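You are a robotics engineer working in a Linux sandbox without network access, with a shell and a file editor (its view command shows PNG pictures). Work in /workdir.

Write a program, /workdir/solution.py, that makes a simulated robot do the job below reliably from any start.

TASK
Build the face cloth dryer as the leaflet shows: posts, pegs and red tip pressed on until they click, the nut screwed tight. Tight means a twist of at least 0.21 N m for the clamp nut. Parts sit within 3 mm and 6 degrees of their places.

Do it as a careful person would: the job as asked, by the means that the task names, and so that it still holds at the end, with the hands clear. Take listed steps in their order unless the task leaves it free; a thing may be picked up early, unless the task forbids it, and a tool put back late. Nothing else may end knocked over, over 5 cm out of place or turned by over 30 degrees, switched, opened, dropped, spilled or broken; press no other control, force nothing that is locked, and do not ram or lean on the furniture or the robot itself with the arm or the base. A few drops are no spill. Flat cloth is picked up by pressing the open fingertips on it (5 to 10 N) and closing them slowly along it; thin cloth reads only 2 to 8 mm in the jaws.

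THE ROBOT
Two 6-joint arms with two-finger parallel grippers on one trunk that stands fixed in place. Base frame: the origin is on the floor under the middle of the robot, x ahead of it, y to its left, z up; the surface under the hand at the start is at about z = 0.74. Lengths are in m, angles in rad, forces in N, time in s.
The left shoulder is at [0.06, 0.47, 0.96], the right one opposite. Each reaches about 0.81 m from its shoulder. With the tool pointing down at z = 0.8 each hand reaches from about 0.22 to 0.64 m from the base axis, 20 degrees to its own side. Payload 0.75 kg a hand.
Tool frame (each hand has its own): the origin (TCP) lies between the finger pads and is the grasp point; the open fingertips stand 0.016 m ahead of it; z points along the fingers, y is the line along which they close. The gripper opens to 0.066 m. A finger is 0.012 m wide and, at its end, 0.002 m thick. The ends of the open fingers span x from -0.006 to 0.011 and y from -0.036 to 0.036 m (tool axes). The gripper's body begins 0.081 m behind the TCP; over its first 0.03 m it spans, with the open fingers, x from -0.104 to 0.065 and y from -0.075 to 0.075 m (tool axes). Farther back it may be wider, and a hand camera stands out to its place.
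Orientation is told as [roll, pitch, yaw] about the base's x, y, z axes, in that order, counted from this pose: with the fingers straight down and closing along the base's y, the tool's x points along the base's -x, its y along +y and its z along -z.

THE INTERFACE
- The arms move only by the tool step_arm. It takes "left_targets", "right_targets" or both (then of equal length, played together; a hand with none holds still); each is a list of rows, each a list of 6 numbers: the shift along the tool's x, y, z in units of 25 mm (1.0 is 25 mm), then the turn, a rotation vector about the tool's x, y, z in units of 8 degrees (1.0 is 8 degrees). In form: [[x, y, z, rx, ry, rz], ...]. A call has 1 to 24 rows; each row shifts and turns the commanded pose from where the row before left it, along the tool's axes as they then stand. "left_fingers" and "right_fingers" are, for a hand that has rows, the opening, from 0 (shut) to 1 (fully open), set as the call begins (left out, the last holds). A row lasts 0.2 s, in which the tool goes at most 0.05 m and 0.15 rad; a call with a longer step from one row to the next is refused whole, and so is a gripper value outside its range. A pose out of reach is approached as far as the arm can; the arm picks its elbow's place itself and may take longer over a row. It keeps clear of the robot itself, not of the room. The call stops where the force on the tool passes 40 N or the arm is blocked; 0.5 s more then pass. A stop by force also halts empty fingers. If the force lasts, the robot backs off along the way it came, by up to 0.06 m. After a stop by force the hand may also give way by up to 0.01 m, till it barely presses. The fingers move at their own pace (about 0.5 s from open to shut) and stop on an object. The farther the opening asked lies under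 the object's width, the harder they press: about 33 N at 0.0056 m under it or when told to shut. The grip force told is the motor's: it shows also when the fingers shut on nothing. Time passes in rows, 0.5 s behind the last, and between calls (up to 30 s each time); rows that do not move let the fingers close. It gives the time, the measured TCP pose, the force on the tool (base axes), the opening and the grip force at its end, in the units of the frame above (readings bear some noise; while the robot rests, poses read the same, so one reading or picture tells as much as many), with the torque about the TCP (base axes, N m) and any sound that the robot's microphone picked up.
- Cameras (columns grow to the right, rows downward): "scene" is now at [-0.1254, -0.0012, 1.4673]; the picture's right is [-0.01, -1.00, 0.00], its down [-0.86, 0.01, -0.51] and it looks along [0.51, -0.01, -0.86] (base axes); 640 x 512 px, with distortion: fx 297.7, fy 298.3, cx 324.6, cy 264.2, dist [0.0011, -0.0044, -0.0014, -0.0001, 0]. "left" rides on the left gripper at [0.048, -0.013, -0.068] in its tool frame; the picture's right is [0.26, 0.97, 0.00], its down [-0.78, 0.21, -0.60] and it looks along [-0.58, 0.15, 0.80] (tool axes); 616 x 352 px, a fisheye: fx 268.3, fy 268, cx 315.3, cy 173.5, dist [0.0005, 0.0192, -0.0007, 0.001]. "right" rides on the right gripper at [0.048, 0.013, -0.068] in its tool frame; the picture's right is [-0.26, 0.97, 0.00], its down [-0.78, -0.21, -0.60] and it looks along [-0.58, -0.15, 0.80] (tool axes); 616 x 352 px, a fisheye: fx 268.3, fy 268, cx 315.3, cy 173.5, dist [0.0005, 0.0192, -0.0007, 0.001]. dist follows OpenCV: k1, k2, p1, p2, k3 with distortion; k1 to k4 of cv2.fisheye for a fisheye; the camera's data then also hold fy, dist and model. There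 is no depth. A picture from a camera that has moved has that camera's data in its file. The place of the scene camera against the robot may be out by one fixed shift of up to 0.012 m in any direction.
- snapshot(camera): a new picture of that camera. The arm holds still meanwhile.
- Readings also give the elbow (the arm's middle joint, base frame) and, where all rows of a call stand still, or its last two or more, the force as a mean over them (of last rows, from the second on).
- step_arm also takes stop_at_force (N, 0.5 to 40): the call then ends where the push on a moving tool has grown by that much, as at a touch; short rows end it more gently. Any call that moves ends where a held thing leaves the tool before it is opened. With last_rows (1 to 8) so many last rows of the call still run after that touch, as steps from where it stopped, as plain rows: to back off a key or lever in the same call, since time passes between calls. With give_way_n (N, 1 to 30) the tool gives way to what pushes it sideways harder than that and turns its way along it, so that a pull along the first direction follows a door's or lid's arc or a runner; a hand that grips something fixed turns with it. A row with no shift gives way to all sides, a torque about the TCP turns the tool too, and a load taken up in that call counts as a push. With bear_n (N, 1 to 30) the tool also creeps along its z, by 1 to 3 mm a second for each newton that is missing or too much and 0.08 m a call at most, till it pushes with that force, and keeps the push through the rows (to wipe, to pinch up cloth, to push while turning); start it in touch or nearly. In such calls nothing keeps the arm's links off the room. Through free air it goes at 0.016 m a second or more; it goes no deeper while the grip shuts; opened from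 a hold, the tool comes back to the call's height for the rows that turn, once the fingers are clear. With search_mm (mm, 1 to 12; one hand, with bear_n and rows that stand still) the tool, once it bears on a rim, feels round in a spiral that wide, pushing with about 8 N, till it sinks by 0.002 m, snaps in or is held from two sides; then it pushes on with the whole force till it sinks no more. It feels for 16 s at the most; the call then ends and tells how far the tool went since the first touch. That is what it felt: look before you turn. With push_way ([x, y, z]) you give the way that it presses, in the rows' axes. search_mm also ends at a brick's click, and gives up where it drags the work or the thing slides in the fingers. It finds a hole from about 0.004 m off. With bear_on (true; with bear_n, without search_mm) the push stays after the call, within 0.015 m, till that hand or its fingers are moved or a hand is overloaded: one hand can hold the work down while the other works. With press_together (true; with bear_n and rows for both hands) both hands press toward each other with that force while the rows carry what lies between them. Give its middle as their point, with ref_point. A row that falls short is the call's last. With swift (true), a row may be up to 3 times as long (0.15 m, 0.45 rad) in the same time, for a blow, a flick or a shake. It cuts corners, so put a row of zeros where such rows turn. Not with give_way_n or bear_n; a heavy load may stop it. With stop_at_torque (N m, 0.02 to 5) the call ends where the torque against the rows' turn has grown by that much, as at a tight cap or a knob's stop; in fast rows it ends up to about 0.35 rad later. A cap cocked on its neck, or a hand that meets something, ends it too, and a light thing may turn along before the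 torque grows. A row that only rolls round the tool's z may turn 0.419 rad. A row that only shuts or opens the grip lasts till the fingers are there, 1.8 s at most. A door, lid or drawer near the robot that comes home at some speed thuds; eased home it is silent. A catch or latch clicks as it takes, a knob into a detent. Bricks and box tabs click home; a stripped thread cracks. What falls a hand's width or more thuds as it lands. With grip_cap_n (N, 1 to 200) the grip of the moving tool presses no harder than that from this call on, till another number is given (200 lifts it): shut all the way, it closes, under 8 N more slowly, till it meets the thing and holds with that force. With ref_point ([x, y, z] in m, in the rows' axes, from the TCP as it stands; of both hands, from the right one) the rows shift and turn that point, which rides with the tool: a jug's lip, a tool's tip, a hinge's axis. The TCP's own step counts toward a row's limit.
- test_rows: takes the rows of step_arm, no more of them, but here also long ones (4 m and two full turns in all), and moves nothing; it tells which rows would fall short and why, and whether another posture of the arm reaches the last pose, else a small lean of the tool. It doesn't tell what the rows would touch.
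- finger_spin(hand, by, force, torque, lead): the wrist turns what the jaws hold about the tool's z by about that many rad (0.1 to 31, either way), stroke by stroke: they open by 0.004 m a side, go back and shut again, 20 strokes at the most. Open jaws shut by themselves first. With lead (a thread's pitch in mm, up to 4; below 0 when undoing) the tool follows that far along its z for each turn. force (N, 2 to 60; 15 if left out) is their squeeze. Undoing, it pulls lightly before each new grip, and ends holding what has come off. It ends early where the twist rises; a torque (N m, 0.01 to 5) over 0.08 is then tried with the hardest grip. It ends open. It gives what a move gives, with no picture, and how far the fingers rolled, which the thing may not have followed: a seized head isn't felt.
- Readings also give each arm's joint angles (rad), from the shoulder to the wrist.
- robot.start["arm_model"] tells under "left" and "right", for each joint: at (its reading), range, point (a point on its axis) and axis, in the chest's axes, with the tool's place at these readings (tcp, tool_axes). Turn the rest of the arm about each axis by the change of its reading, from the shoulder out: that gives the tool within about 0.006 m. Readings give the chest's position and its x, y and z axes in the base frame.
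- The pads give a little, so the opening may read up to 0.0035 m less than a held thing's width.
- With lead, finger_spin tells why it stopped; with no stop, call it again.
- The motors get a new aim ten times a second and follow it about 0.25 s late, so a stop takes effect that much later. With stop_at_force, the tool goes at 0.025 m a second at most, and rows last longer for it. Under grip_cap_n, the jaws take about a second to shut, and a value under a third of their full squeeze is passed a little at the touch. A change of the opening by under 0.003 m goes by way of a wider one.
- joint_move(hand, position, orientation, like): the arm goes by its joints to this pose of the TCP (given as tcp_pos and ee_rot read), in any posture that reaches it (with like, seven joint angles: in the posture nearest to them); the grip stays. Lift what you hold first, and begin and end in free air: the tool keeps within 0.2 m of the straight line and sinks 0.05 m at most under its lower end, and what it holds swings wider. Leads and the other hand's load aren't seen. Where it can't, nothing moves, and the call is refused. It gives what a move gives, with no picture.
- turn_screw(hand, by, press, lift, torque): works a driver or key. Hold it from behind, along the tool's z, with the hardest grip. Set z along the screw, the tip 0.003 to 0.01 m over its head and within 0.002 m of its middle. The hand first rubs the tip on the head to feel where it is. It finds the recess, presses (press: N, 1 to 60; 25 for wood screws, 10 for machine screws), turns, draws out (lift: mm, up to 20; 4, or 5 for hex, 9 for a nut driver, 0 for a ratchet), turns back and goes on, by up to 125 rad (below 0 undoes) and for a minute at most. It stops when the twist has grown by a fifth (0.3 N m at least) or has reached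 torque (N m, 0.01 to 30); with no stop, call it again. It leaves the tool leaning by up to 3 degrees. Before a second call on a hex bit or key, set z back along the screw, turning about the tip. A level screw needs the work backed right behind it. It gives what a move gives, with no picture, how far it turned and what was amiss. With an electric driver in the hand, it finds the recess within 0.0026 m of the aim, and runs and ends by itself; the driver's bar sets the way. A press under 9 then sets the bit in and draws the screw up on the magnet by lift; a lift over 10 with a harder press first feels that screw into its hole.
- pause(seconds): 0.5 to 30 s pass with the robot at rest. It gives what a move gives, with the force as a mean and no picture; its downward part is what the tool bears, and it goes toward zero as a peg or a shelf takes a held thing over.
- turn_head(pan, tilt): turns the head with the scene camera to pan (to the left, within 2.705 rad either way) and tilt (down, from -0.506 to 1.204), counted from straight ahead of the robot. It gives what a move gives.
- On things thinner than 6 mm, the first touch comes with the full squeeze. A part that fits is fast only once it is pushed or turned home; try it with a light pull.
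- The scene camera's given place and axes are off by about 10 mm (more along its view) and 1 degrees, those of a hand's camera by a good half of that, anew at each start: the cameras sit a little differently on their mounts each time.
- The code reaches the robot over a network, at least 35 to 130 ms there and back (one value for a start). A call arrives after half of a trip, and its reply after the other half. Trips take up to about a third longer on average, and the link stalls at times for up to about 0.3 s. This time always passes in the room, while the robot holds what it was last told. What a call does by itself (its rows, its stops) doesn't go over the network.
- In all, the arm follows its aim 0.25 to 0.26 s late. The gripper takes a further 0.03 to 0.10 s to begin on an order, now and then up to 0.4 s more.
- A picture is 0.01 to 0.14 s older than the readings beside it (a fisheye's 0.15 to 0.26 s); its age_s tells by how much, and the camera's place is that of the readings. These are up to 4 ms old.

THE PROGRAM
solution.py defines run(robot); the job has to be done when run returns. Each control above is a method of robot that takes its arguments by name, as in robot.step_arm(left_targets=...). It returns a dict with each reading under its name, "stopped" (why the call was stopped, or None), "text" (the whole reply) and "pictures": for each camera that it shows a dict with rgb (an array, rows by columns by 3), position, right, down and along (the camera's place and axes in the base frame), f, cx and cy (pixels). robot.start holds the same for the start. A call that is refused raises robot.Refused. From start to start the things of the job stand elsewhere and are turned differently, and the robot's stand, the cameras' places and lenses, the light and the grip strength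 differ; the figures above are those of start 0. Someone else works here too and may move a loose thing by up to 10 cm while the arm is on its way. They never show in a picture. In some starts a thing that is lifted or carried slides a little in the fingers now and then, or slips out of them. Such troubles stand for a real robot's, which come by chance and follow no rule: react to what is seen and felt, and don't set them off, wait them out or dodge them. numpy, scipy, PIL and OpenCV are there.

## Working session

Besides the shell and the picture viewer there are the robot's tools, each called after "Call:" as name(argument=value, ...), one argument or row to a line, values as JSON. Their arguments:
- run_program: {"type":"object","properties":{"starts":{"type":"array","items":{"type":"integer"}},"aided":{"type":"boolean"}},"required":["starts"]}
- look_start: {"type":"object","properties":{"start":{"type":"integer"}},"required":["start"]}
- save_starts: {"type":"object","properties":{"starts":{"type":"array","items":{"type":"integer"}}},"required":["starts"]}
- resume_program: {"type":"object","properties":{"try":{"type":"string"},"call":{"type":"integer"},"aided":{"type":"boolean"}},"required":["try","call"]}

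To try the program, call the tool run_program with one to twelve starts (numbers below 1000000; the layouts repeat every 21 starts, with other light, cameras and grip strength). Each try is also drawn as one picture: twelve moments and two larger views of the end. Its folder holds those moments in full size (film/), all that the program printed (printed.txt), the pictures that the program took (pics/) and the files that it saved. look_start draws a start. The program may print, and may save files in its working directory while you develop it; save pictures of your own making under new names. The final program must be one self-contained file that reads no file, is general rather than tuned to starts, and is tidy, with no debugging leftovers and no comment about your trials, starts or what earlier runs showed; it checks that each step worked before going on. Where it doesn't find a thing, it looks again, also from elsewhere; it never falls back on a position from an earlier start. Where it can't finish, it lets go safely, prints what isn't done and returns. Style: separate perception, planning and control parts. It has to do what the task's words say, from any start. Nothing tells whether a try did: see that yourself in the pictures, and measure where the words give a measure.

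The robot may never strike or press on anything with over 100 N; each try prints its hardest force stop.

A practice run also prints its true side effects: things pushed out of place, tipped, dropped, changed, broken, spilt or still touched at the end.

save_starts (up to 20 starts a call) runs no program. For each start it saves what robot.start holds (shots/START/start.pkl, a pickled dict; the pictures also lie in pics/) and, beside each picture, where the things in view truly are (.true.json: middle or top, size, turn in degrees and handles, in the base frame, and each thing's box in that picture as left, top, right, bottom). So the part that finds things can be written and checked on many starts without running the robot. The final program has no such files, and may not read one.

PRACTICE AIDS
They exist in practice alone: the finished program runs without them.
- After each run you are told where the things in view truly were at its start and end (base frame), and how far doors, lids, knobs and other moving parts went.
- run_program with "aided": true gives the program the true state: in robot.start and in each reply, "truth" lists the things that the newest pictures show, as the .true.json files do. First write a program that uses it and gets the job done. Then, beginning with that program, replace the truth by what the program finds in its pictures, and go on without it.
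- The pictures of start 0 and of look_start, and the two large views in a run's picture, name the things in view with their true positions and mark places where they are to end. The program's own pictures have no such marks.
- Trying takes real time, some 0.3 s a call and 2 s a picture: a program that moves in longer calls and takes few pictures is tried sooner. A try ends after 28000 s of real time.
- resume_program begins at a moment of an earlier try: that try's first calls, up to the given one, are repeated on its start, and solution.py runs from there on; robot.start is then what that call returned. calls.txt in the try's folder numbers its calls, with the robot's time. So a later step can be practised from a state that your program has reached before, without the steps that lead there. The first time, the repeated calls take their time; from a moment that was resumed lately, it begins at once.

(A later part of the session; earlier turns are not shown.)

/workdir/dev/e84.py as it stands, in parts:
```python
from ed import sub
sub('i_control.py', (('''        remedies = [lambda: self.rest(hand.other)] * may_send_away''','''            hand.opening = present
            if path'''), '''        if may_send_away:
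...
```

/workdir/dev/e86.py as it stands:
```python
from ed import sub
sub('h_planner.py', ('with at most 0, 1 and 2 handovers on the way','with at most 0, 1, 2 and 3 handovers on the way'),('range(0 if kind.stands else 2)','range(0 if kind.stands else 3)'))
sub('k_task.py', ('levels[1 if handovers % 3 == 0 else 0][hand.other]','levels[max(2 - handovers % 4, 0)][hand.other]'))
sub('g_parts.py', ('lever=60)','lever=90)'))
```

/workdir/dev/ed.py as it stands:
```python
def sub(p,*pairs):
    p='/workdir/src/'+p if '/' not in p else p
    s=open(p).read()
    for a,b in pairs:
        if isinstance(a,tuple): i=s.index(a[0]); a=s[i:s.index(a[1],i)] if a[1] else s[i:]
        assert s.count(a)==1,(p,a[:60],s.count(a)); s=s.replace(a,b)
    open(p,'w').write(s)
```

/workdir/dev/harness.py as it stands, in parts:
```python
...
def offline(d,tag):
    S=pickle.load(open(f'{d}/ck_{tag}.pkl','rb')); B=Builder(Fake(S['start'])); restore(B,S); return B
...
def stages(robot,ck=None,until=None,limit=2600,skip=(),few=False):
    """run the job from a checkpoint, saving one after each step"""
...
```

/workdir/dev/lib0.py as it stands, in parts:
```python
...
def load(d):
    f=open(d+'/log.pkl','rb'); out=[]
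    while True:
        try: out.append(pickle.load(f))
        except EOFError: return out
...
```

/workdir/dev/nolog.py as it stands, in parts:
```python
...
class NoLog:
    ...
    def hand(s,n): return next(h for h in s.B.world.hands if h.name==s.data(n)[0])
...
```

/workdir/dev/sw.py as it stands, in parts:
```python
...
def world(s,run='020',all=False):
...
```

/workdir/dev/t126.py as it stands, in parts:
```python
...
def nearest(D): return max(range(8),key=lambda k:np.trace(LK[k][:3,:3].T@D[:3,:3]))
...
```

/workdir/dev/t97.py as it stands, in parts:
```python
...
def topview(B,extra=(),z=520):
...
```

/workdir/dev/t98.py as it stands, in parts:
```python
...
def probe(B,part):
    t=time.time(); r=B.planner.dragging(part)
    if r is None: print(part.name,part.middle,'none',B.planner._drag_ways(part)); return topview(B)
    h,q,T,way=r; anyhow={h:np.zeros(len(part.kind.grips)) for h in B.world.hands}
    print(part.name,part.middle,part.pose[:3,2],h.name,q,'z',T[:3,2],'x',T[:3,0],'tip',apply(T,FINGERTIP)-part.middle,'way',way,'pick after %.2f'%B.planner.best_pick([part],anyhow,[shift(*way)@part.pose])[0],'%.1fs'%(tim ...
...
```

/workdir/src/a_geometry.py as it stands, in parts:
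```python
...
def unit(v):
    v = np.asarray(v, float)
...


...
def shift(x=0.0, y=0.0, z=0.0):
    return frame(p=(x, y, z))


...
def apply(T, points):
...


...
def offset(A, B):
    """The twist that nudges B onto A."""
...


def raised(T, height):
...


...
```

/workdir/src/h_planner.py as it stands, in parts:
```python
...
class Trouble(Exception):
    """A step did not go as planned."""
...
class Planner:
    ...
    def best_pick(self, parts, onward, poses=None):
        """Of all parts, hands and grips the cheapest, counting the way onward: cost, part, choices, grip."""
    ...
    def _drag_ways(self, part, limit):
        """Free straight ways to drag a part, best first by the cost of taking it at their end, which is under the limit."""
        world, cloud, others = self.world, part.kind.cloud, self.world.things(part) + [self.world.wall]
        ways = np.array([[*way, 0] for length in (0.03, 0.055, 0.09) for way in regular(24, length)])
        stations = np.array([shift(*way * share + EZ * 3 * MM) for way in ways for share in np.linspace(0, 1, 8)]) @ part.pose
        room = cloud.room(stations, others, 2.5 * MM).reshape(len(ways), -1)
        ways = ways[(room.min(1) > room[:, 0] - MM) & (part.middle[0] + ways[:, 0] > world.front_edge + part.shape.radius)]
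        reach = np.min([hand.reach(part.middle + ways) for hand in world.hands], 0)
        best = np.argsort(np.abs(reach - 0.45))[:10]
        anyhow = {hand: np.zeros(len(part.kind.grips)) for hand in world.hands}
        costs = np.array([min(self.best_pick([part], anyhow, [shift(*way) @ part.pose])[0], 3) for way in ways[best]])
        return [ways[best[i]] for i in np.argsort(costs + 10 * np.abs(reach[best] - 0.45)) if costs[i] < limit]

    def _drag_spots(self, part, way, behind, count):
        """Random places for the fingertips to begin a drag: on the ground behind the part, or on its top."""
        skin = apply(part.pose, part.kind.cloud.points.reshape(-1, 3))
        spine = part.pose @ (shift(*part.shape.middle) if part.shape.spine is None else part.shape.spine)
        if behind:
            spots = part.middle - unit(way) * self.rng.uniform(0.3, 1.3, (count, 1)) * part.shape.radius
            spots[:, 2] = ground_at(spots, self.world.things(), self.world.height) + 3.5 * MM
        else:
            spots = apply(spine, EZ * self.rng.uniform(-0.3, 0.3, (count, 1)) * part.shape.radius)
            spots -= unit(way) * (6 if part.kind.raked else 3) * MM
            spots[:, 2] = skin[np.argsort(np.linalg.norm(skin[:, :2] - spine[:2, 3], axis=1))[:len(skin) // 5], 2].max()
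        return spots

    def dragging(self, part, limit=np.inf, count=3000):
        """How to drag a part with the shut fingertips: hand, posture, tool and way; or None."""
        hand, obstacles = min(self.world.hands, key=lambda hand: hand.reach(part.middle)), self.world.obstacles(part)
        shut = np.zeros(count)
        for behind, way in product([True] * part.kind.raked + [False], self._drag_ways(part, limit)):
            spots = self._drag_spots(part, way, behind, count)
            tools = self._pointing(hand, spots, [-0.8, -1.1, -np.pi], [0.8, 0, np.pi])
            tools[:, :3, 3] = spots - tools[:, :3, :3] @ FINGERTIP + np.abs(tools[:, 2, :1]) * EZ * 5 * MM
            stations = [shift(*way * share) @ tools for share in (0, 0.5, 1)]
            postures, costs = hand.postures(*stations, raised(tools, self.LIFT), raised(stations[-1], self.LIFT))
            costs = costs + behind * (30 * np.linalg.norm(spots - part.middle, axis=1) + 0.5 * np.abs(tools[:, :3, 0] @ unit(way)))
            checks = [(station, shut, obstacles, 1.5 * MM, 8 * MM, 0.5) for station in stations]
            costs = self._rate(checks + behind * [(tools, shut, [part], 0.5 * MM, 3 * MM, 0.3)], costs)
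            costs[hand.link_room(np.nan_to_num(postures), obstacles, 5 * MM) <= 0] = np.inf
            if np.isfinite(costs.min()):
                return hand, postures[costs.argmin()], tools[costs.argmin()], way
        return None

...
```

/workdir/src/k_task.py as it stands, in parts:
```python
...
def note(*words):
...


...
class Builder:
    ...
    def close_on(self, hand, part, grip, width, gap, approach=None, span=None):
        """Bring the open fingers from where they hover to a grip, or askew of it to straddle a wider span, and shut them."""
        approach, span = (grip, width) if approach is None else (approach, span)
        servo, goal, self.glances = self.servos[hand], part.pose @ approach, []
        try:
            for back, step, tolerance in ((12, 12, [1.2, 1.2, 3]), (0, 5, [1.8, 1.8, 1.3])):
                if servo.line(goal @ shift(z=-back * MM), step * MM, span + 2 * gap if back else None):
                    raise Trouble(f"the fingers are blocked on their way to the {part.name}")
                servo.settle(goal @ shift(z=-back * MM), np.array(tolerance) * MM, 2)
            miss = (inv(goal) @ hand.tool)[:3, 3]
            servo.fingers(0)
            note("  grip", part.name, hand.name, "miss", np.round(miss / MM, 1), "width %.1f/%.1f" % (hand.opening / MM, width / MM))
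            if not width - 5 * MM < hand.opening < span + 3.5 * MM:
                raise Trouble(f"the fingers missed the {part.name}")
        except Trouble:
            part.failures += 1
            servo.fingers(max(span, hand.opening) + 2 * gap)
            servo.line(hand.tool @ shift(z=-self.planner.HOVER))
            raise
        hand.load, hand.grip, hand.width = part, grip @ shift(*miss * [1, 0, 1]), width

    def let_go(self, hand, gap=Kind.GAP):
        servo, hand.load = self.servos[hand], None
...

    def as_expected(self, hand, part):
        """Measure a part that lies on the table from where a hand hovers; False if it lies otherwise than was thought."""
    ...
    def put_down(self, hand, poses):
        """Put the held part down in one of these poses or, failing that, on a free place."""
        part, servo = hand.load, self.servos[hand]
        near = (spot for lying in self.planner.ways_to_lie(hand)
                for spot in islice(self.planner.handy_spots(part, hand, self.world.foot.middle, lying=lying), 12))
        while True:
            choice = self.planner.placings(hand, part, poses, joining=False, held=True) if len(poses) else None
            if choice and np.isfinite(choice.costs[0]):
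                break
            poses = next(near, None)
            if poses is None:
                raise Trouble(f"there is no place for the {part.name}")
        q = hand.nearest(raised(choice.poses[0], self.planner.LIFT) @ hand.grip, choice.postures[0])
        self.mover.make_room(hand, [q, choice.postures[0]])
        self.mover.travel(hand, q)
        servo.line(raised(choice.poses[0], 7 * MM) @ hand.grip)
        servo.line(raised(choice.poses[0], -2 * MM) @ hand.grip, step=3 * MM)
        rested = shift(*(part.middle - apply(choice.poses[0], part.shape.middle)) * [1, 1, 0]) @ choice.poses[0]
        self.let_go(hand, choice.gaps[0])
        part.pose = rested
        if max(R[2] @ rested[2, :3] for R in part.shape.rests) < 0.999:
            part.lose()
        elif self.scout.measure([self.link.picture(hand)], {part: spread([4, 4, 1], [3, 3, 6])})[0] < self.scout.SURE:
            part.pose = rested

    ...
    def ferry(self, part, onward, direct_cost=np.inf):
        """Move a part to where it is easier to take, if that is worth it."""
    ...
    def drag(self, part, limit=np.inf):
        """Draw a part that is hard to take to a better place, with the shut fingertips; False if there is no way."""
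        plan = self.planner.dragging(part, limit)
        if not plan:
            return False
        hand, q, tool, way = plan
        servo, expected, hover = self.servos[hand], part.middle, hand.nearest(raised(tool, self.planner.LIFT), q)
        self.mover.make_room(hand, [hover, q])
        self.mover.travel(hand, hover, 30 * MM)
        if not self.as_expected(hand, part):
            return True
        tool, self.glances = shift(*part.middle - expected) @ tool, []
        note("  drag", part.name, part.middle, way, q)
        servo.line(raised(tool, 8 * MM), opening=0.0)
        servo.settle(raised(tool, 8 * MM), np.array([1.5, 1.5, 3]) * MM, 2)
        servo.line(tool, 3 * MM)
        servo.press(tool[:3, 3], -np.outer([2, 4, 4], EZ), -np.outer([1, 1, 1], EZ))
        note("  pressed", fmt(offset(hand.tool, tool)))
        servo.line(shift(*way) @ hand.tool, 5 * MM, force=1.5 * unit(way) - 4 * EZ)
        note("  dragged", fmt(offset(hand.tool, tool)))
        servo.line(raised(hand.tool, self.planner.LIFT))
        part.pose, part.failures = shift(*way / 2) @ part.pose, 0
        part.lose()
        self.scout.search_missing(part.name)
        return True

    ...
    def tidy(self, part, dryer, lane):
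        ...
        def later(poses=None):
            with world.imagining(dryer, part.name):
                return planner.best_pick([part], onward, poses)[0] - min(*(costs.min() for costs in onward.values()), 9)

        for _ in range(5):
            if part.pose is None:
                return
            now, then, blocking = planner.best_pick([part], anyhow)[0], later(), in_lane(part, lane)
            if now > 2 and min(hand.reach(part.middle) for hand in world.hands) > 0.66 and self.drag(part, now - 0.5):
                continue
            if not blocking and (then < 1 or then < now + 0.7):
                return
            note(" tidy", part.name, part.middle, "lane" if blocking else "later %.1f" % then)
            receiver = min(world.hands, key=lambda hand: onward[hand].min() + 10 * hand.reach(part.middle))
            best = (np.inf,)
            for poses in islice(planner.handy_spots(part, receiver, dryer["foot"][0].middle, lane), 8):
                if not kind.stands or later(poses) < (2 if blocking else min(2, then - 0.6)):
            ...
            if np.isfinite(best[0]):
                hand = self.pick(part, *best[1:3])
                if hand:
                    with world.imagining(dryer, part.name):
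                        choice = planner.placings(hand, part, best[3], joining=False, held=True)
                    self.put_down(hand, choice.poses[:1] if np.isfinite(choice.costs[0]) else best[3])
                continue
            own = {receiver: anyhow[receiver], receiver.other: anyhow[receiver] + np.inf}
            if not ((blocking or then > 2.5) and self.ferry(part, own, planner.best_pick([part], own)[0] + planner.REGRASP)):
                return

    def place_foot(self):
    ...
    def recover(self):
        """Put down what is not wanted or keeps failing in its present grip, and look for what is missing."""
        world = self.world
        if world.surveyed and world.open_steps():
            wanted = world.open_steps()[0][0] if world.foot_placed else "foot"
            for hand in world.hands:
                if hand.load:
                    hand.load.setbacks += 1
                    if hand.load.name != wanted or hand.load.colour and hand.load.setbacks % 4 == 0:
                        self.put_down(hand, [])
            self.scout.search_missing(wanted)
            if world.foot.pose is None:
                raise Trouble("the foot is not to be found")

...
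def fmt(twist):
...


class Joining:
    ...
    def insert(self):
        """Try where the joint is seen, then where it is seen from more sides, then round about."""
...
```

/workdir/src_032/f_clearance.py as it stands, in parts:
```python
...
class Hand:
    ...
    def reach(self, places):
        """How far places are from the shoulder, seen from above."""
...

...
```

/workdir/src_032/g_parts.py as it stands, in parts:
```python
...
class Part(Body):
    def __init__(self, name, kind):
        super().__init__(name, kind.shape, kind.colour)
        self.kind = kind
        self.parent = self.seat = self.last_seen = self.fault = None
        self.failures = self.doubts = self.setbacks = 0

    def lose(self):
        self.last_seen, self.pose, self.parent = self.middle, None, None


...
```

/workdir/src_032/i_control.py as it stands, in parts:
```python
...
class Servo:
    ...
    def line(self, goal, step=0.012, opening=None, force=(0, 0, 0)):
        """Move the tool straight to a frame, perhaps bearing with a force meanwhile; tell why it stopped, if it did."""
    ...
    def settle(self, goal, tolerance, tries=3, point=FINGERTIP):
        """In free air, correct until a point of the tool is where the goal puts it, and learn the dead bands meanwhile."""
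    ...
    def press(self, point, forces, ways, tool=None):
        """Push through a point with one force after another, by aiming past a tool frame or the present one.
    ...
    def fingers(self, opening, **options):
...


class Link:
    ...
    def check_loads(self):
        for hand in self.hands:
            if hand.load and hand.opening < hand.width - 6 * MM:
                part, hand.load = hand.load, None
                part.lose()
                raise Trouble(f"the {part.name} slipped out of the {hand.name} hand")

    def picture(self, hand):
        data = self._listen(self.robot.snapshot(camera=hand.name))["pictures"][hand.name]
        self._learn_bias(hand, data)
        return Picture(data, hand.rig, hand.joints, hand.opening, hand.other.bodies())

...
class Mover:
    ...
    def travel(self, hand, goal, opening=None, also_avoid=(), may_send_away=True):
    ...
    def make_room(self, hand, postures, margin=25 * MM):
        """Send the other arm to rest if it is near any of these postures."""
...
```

```bash
cd /workdir/dev; python - <<'EOF'
from ed import sub
sub('i_control.py',
(('''            if hand.load and hand.opening < hand.width - 6 * MM:''','''    def picture(self, hand):'''),
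'''            part = hand.load
            if part and hand.opening < 3 * MM:
                hand.load = None
                part.lose()
                raise Trouble(f"the {part.name} slipped out of the {hand.name} hand")
            if part and hand.opening < hand.width - 6 * MM:
                hand.width, part.dangles = hand.opening, True
                raise Trouble(f"the {part.name} has slipped in the {hand.name} hand")

'''))
sub('g_parts.py',
('''        self.failures = self.doubts = self.setbacks = 0
''','''        self.failures = self.doubts = self.setbacks = 0
        self.dangles = False
'''),
('''        self.last_seen, self.pose, self.parent = self.middle, None, None
''','''        self.last_seen, self.pose, self.parent, self.dangles = self.middle, None, None, False
'''))
sub('k_task.py',
(('''        servo, goal, self.glances = self.servos[hand], part.pose @ approach, []''','''            servo.fingers(0)
            note("  grip"'''),
'''        servo, in_the_air, self.glances = self.servos[hand], hand.other.load is part, []
        try:
            for back, step, tolerance in ((12, 12, [1.2, 1.2, 3]), (0, 5, [1.8, 1.8, 1.3])):
                station = approach @ shift(z=-back * MM)
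                if servo.line(part.pose @ station, step * MM, span + 2 * gap if back else None):
                    raise Trouble(f"the fingers are blocked on their way to the {part.name}")
                if in_the_air and not back:
                    self.home_in(hand, part, station)
                else:
                    servo.settle(part.pose @ station, np.array(tolerance) * MM, 2)
            miss = (inv(part.pose @ approach) @ hand.tool)[:3, 3]
'''),
('''        hand.load, hand.grip, hand.width = part, grip @ shift(*miss * [1, 0, 1]), width

''','''        hand.load, hand.grip, hand.width, part.dangles = part, grip @ shift(*miss * [1, 0, 1]), width, False

    def home_in(self, hand, part, grip):
        """Correct until the fingertips are well round a part, which creeps with the other hand that holds it."""
        for _ in range(8):
            goal = part.pose @ grip @ shift(z=0.5 * MM)
            miss = apply(inv(goal) @ hand.tool, FINGERTIP) - FINGERTIP
            note("  home", np.round(miss / MM, 1))
            if (np.abs(miss) < np.array([2.2, 2.2, 1.6]) * MM).all():
                return
            self.servos[hand].settle(goal, np.full(3, 1.2 * MM), 1)
        raise Trouble(f"the fingers do not come round the {part.name}")

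'''),
('''        self.let_go(hand, choice.gaps[0])
        part.pose = rested
        if max(R[2] @ rested[2, :3] for R in part.shape.rests) < 0.999:
''','''        self.let_go(hand, 12 * MM if part.dangles else choice.gaps[0])
        part.pose = rested
        if part.dangles or max(R[2] @ rested[2, :3] for R in part.shape.rests) < 0.999:
'''),
('''                    if hand.load.name != wanted or hand.load.colour and hand.load.setbacks % 4 == 0:
''','''                    if hand.load.name != wanted or hand.load.colour and (hand.load.dangles or hand.load.setbacks % 4 == 0):
'''),
(('''        hand, q, tool, way = plan
''','''        servo.line(raised(hand.tool, self.planner.LIFT))
        part.pose, part.failures'''),
'''        hand, q, tool, way, behind = plan
        servo, expected, hover = self.servos[hand], part.middle, hand.nearest(raised(tool, self.planner.LIFT), q)
        self.mover.make_room(hand, [hover, q])
        self.mover.travel(hand, hover, 30 * MM)
        if not self.as_expected(hand, part):
            return True
        tool, self.glances = shift(*part.middle - expected) @ tool, []
        note("  drag", part.name, part.middle, way, q, behind)
        servo.line(raised(tool, 8 * MM), opening=0.0)
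        servo.settle(raised(tool, 8 * MM), np.array([1.5, 1.5, 3]) * MM, 2)
        servo.line(tool, 3 * MM)
        if not behind:
            servo.press(tool[:3, 3], -np.outer([2, 4, 4], EZ), -np.outer([1, 1, 1], EZ))
            tool = hand.tool if hand.tool[2, 3] > tool[2, 3] - 5 * MM else tool
        for share in np.linspace(0, 1, int(np.linalg.norm(way) / 0.025) + 2)[1:]:
            note("  dragged", fmt(offset(hand.tool, tool)))
            if behind:
                servo.settle(shift(*(hand.tool - tool)[:2, 3]) @ tool, np.array([5, 5, 1.5]) * MM, 2)
            elif hand.tool[2, 3] < tool[2, 3] - 4.5 * MM:
                break
            servo.line(shift(*way * share) @ tool, 5 * MM, force=np.zeros(3) if behind else 1.5 * unit(way) - 4 * EZ)
'''),
('''            if now > 2 and min(hand''','''            if now > 3.2 and min(hand'''))
sub('h_planner.py',
('''hand, posture, tool and way; or None."""''','''hand, posture, tool, way and whether from behind; or None."""'''),
('''tools[costs.argmin()], way
''','''tools[costs.argmin()], way, behind
'''),
('''self.world.height) + 3.5 * MM
        else:''','''self.world.height) + 4 * MM
        else:'''),
(('''        best = np.argsort(np.abs(reach - 0.45))[:10]''','''    def _drag_spots'''),
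'''        order, anyhow = np.argsort(np.abs(reach - 0.45)), {hand: np.zeros(len(part.kind.grips)) for hand in world.hands}
        best = np.r_[order[:8], order[8::3]]
        costs = np.array([min(self.best_pick([part], anyhow, [shift(*way) @ part.pose])[0], 6) for way in ways[best]])
        return [ways[best[i]] for i in np.argsort(costs + 10 * np.abs(reach[best] - 0.45))[:10] if costs[i] < limit]

'''))
EOF
sed -i 's/h,q,T,way=r/h,q,T,way,bh=r/' t98.py; cat > t130.py <<'EOF'
from t97 import *
exec(open('t98.py').read().split('for d,t,name')[0])
B=offline('/workdir/runs/032_start49','peg5'); p=[p for p in B.world.parts['peg'] if not p.parent][0]; probe(B,p)
B=offline('/workdir/runs/032_start49','trouble1338'); p=[p for p in B.world.parts['peg'] if not p.parent][0]; probe(B,p); topview(B)
EOF
python t130.py; grep -n "def topview" -A12 t97.py | head -20; python nl.py 032_start48 672 712 'moved|fits' | cut -c1-220
```

```text
peg [ 0.624 -0.237  0.754] [-0.588 -0.809  0.021] right [0.316 0.93  1.075 0.03  0.918 0.297] z [ 0.213  0.085 -0.973] x [-0.973 -0.066 -0.219] tip [ 0.    -0.044 -0.001] way [0.   0.03 0.  ] pick after 0.28 1.2s
peg [ 0.518 -0.216  0.746] [-0.809 -0.588  0.009] right [ 0.315  0.665  1.834  1.23   0.591 -2.241] z [ 0.175  0.594 -0.785] x [ 0.07  -0.803 -0.592] tip [-0.029  0.     0.001] way [0.03 0.   0.  ] pick after 1.61 1.2s
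2:def topview(B,extra=(),z=520):
3-    W=B.world; im=np.full((int(.75*z),int(1.35*z),3),230,np.uint8)
4-    px=lambda p:np.c_[(.68-p[:,1])*z,(.95-p[:,0])*z].astype(np.int32)
5-    C=dict(wood=(190,150,100),teal=(0,140,130),yellow=(220,190,0),white=(255,255,255),dark=(50,50,50),red=(220,0,0))
6-    cv2.polylines(im,[px(apply(W.table.pose,np.array([[0,1.2,0],[0,0,0],[.8,0,0]])))],False,(0,0,0))
7-    for b in list(W.things())+list(extra):
8-        for c in sorted(b.shape.corners,key=lambda c:c[:,2].max()):
9-            H=cv2.convexHull(px(apply(b.pose,c))); cv2.fillPoly(im,[H],(255,0,255) if b in extra else C.get(b.colour,(150,150,150))); cv2.polylines(im,[H],True,(90,90,90))
10-    for h in W.hands:
11-        for r in (.68,.74): cv2.circle(im,tuple(px(h.shoulder[None])[0].tolist()),int(r*z),(0,0,255))
12-    return im
13-if __name__=='__main__':
14-    mosaic([topview(offline('/workdir/v','w%s'%s)) for s in sys.argv[1:]],2,'/workdir/v/a.png',sys.argv[1:])
673 1138s joint [0.65 0.71] [-1.5 -0.8 0.1 -0.6 0.9 -2 ] astray [3.9 0.4 10.2 2 4.3 0.9]
677 1141s joint [0.57 0.73] [-0.3 0.2 -0.5 0.3 0.3 0 ] astray [1.1 0.7 6.3 6.9 5.5 -0.7]
677 1141s RESULT arm clicks 0 [1.1 0.7 6.3 6.9 5.5 -0.7]
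680 1146s grip arm left miss [-0.6 0.1 0.2] width 8.8/8.6
681 1149s push 4 [0.5 0.3 5.2 0.9 0.3 -0.1]
682 1152s push 8 [0.6 0.1 5 0.7 0.3 -0.1]
685 1153s joint [0.52 0.66] [-1.4 -0.2 0.2 -0.3 0.5 0.3] astray [1 0.1 6.1 -1.1 2.5 -0.2]
686 1157s push 8 [1.1 0.2 4 0.4 0.4 -0.1]
687 1160s push 8 [1.2 0.1 3.8 0.6 0.5 -0.2]
688 1163s push 13 [1.2 0.2 3.6 0.7 0.3 -0.5]
691 1164s joint [0.62 0.71] [0.2 -0.1 -0 -0.1 -0.2 -0.2] astray [2.4 0 10.7 1.2 4.9 -0.7]
692 1168s push 13 [2.3 0.8 11.6 1.1 0.8 -0.9]
693 1171s push 19 [2.5 -0.1 11.3 1.1 0.7 -1 ]
694 1173s step_arm ['stopped in row 8 (left hand): the force on the tool passed its limit at 40 N (the readings are from after the ']
694 1173s push 26 [2.2 1.1 11.5 1.3 0.9 -1.1]
698 1175s joint [0.54 0.72] [0.5 -0.5 0.2 0.1 0.2 1.3] astray [1.6 -0.4 12.9 2 5.9 -2.4]
699 1177s CHECK trouble699
699 1177s !! trying again: the arm cannot be joined as it lies in the fingers
699 1177s direct inf handover inf
699 1177s CHECK trouble699
699 1177s !! trying again: the hands cannot meet to pass the arm
699 1177s direct inf handover inf
699 1177s CHECK trouble699
699 1177s !! trying again: the hands cannot meet to pass the arm
699 1177s direct inf handover inf
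699 1177s CHECK trouble699
699 1177s !! trying again: the hands cannot meet to pass the arm
712 1202s dryer [-0.4 0.4 0 0 -0 0.6] 0.7662214180482154 ((0.8214122051599108), 2355)
712 1202s board board 0.0021170790448664656 ((0.8835158275978922), 418) ((0.8517568643159775), 441)
712 1202s board rack 0.002840176085809998 ((0.6862897809612949), 1449) ((0.6230920347103729), 1449)
712 1202s pick arm 0.71 left [[0.36, 1.45], [0.36, 1.45], [0.36, 1.45], [0.36, 1.45]]
```

```bash
cd /workdir/dev; python - <<'EOF'
from ed import sub
sub('k_task.py',
('''            if not ((blocking or then > 2.5) and self.ferry(part, own, planner.best_pick([part], own)[0] + planner.REGRASP)):
                return
''','''            if (blocking or then > 2.5) and self.ferry(part, own, planner.best_pick([part], own)[0] + planner.REGRASP):
                continue
            if not (blocking and self.drag(part)):
                return
'''))
sub('h_planner.py',
('''            checks = [(station, shut, obstacles, 1.5 * MM, 8 * MM, 0.5) for station in stations]
''','''            checks = [(station, shut, obstacles, 1.5 * MM, 8 * MM, 0.5) for station in stations]
            checks += [(raised(station, self.LIFT), shut + 30 * MM, obstacles, 8 * MM, 20 * MM, 0.5) for station in stations[::2]]
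'''))
EOF
python t98.py | cut -c1-250; (timeout 400 python fake.py 031_start19 few; tail -3 ../v/fake.txt; grep -c home ../v/fake.txt; grep '!!' ../v/fake.txt | head) & (timeout 400 python mock.py 12 | tail -15); wait
```

```text
arm [0.686 0.105 0.746] [-0.985 -0.171 -0.031] left [-0.531  1.129  0.855  0.059  0.413 -0.134] z [ 0.594 -0.334 -0.732] x [-0.694  0.249 -0.676] tip [-0.004  0.009  0.008] way [-0.023  0.087  0.   ] pick after 1.13 1.6s
arm [ 0.726 -0.224  0.745] [-0.868 -0.497 -0.016] right [ 0.391  1.115  0.858 -0.081  0.481  0.214] z [ 0.594  0.213 -0.775] x [-0.777 -0.095 -0.622] tip [-0.008  0.009  0.008] way [-0.027  0.048  0.   ] pick after 1.21 1.2s
hub [0.712 0.136 0.767] [-0.004  0.002  1.   ] left [-0.547  1.143  0.802  0.878  0.506 -0.738] z [ 0.807 -0.101 -0.582] x [-0.467  0.496 -0.732] tip [0.003 0.    0.022] way [-0.09  0.    0.  ] pick after 0.12 0.7s
peg [ 0.749 -0.548  0.745] [0.179 0.984 0.002] right [-0.124  1.167  0.837  0.255  0.296 -0.141] z [ 0.733 -0.023 -0.68 ] x [-0.659  0.224 -0.718] tip [0.034 0.    0.002] way [-0.055  0.     0.   ] pick after 1.66 1.0s
peg [ 0.637 -0.188  0.747] [ 0.999 -0.045  0.028] right [ 0.468  1.059  0.879  0.029  0.871 -0.919] z [ 0.272  0.198 -0.942] x [-0.228 -0.937 -0.263] tip [-0.008  0.008 -0.002] way [ 0.021 -0.021  0.   ] pick after 1.55 1.5s
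peg [ 0.724 -0.331  0.756] [-0.227  0.974 -0.011] right [0.139 0.937 1.231 0.648 0.462 1.632] z [ 0.538  0.318 -0.78 ] x [0.235 0.833 0.502] tip [-0.027  0.007 -0.002] way [ 0.029 -0.008  0.   ] pick after 2.18 1.6s
peg [ 0.648 -0.108  0.749] [0.004 1.    0.004] right [ 0.516  1.117  0.892  0.263  0.46  -0.055] z [ 0.49   0.42  -0.764] x [-0.78  -0.179 -0.599] tip [ 0.013  0.    -0.002] way [-0.055  0.     0.   ] pick after 0.50 2.2s
peg [ 0.673 -0.192  0.747] [-0.727  0.686 -0.   ] right [0.333 1.107 0.886 0.234 0.53  0.075] z [ 0.534  0.307 -0.788] x [-0.798 -0.123 -0.59 ] tip [ 0.035 -0.02  -0.   ] way [-0.078  0.045  0.   ] pick after 0.82 1.2s
missing []
454.8000000000006 [('arm', 2), ('cover', 1), ('nut', 1), ('red tip', 1)]
AttributeError: 'NoneType' object has no attribute 'colour'

[455s] !! not done: arm (2 to go), cover (1 to go), nut (1 to go), red tip (1 to go)
0
[422s] !! trying again: 'NoneType' object has no attribute 'colour'
[431s] !! trying again: 'NoneType' object has no attribute 'colour'
[435s] !! trying again: 'NoneType' object has no attribute 'colour'
[437s] !! trying again: 'NoneType' object has no attribute 'colour'
[455s] !! not done: arm (2 to go), cover (1 to go), nut (1 to go), red tip (1 to go)
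12 446s 55c open [('arm', 6)] meets 0 looks 16 hits [] ["'NoneType' object has no attribute 'colour'", 'not done: arm (6 to go), cover (1 to go), nut (1 to go), red tip (1 to go), peg (6 to go)']
```

```bash
cd /workdir/dev; head -5 fake.py | cut -c1-200; head -5 mock.py | cut -c1-200; for f in fake.py mock.py; do python - "$f" <<'EOF'
import sys,re
s=open(sys.argv[1]).read()
if 'heed_limbs' not in s:
    L=s.split('\n'); i=next(i for i,l in enumerate(L) if l.startswith('from ') and 'import *' in l)
    L.insert(i+1,"import types; core.Judge=lambda *a:types.SimpleNamespace(heed_limbs=lambda b:False)"); open(sys.argv[1],'w').write('\n'.join(L))
EOF
done; (timeout 400 python fake.py 031_start19 few; tail -3 ../v/fake.txt; grep -c home ../v/fake.txt; grep '!!' ../v/fake.txt | head) & (timeout 400 python mock.py 12 | tail -15); wait
```

```text
"""fake.py RUN [few]: replays a logged survey, then drives the real control code on a crude contact-free robot"""
from harness import *
class Sim:
    class Refused(Exception): pass
    def __init__(s,d): s.L=load(d); s.start=s.L[0][2]; s.i=1; s.live=False; s.t=0; s.rng=np.random.default_rng(1); s.width=0; s.strokes=0
"""kinematic mock: mock.py START... ; log in /workdir/v/mock_N.txt"""
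from harness import *
def mocked(s,tag='w',d='/workdir/v'):
    B=offline(d,'%s%s'%(tag,s)); W=B.world; T=[0]; B.T=T; B.worst=[]
    B.width=0
missing []
963.9999999999992 []
[948s]   push  4 [ 1.6  2.4 -2.5  1.1  0.6  0.1]
[951s]   push  4 [-1.3 -0.  -7.5  0.7  0.5 -0.2]
[964s] !! the dryer is built
11
[964s] !! the dryer is built
12 1266s 95c open [] meets 14 looks 30 hits [] ['the dryer is built']
```

```bash
cd /workdir/dev; cat f118.sh; head -30 t117.py; head -30 t118.py; cat ../solution.py
```

```text
(python t118.py 031_start16:1:47 031_start17:1:43 031_start19:1:52 031_start35:1:46 031_start36:1:51 031_start36:52:95 > /tmp/a1 2>&1 &
python t118.py 031_start16:48:95 031_start17:44:95 031_start19:53:98 031_start35:47:95 031_start18:1:45 031_start33:1:45 > /tmp/a2 2>&1; wait); cat /tmp/a1 /tmp/a2
"""t117.py RUN ck n0 n1 name : trace the finder"""
from t116 import *
R=Replay(sys.argv[1]); restore(R.B,pickle.load(open(R.d+'/ck_%s.pkl'%sys.argv[2],'rb'))); B=R.B; W=B.world
P=pics_between(R,int(sys.argv[3]),int(sys.argv[4])); print(len(P))
g,c,pa=Finder._guesses,Finder._confirmed,Finder._patches
def G(s,body,patch,up):
    r=g(s,body,patch,up); print(' guesses',len(patch),np.round(patch.mean(0),3),[(np.round(apply(T,body.shape.middle),3).tolist(),np.round(T[2,:3],2).tolist()) for T in r]); return r
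def C(s,body,gs):
    r=c(s,body,gs); print('  confirmed %.2f'%r[0],np.round(apply(r[1],body.shape.middle),3),np.round(r[1][2,:3],2)); return r
def PA(s,*a):
    r=pa(s,*a); print('patches',[(len(p),np.round(p.mean(0)[:2],3).tolist()) for p in r]); return r
Finder._guesses,Finder._confirmed,Finder._patches=G,C,PA
print([p.name for p in B.scout.missing()], W.parts['arm'][0].shape.least_shadow*.25/16e-6)
B.scout._find(P,*B.scout._corners())
print([p.name for p in B.scout.missing()])
"""finder bench: t118.py RUN:n0:n1[:ck] ..."""
from t116 import *
names=('peg','arm')
for spec in sys.argv[1:]:
    run,n0,n1=spec.split(':')[:3]
    R=Replay(run); restore(R.B,pickle.load(open(R.d+'/ck_survey.pkl','rb'))); B=R.B; W=B.world
    P=pics_between(R,int(n0),int(n1)); ref={n:[p.pose for p in W.parts[n] if p.pose is not None] for n in names}
    if '36' in run: ref['arm'].append(frame(rz(92*DEG),(0.378,-0.254,0.766))@shift(*-W.parts['arm'][0].shape.middle))
    for n in names:
        for p in W.parts[n]: p.pose=None
    log=[]; c=Finder._confirmed
    def C(s,body,gs):
        r=c(s,body,gs); sh=body.shape; T=min(ref[body.name],key=lambda T:np.linalg.norm(apply(T,sh.middle)-apply(r[1],sh.middle)))
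        d=np.linalg.norm(apply(T,sh.middle)-apply(r[1],sh.middle))/MM; a=np.linalg.norm(offset(T,r[1])[3:])/DEG
        log.append('%s%.2f%s'%(body.name[0],r[0],'' if d<4 and a<12 else '(%.0fmm %.0f)'%(d,a))); return r
    Finder._confirmed=C; t=time.time()
    B.scout._find(P,*B.scout._corners()); Finder._confirmed=c
    print(spec,len(P),'%.0fs'%(time.time()-t),*log,'MISSING',[p.name for p in B.scout.missing()],flush=True)
import sys; sys.path.insert(0,'/workdir/dev')
from harness import *
def run(robot):
    Builder.PATIENCE=6
    stages(robot, limit=3000)
```

```bash
cd /workdir/dev; time sh f118.sh | cut -c1-230
```

```text
031_start16:1:47 16 20s p0.74 p0.74 p0.68 p0.65 p0.77 p0.67 a0.86 a0.80 a0.79 a0.88 a0.85 a0.73 MISSING []
031_start17:1:43 16 22s p0.43(5mm 122) p0.52 p0.52 p0.47(8mm 16) p0.34(13mm 172) p0.60 a0.67 a0.76 a0.67 a0.72 a0.70 a0.64 MISSING ['peg', 'peg', 'peg']
031_start19:1:52 16 24s p0.69 p0.69 p0.71 p0.70 p0.66 p0.40(4mm 66) a0.78 a0.80 a0.22(79mm 174) a0.73 a0.79 a0.80 a0.68 MISSING ['peg']
031_start35:1:46 16 27s p0.62 p0.63 p0.71 p0.65 p0.61 p0.62(52mm 19) a0.70 a0.64 a0.70 a0.67 a0.76 a0.69 MISSING []
031_start36:1:51 16 22s p0.58 p0.68 p0.65 p0.61 p0.70 p0.60 a0.67 a0.57 a0.71 a0.77 a0.79 a0.79 MISSING []
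031_start36:52:95 13 24s p0.60 p0.58 p0.54 p0.61 p0.73 p0.57 a0.68 a0.71 a0.58 a0.74 a0.74 a0.44(4mm 174) MISSING ['arm']
031_start16:48:95 15 20s p0.77 p0.72 p0.76 p0.76 p0.80 p0.78 a0.87 a0.81 a0.80 a0.91 a0.83 a0.83 MISSING []
031_start17:44:95 16 22s p0.62 p0.55 p0.63 p0.67 p0.62 p0.57 a0.69 a0.85 a0.74 a0.76 a0.67 a0.76 MISSING []
031_start19:53:98 14 28s p0.57 p0.69 p0.72 p0.64 p0.63 p0.60 a0.70 a0.82 a0.65 a0.51(3mm 30) a0.77 a0.58(3mm 180) MISSING []
031_start35:47:95 14 27s p0.51(5mm 17) p0.62 p0.66 p0.27(125mm 146) p0.46(1mm 17) p0.55 p0.60(52mm 19) a0.73 a0.57 a0.59 a0.43(11mm 174) a0.78 a0.74 MISSING ['arm', 'peg']
031_start18:1:45 16 23s p0.81 p0.80 p0.65 p0.72 p0.73 p0.72 a0.87 a0.87 a0.76 a0.87 a0.85 a0.75 MISSING []
031_start33:1:45 16 21s p0.79 p0.83 p0.78 p0.84 p0.82 p0.80 a0.89 a0.93 a0.78 a0.85 a0.64 a0.90 MISSING []
real	2m30.814s
user	4m40.708s
sys	0m2.614s
```

```bash
cd /workdir; cp -r src src_033; cat > solution.py <<'EOF'
import sys; sys.path.insert(0,'/workdir/dev')
from harness import *
def run(robot):
    Builder.PATIENCE=9
    stages(robot, limit=3200)
EOF
cp solution.py v/dev_solution.py
```

```text
(no output)
```

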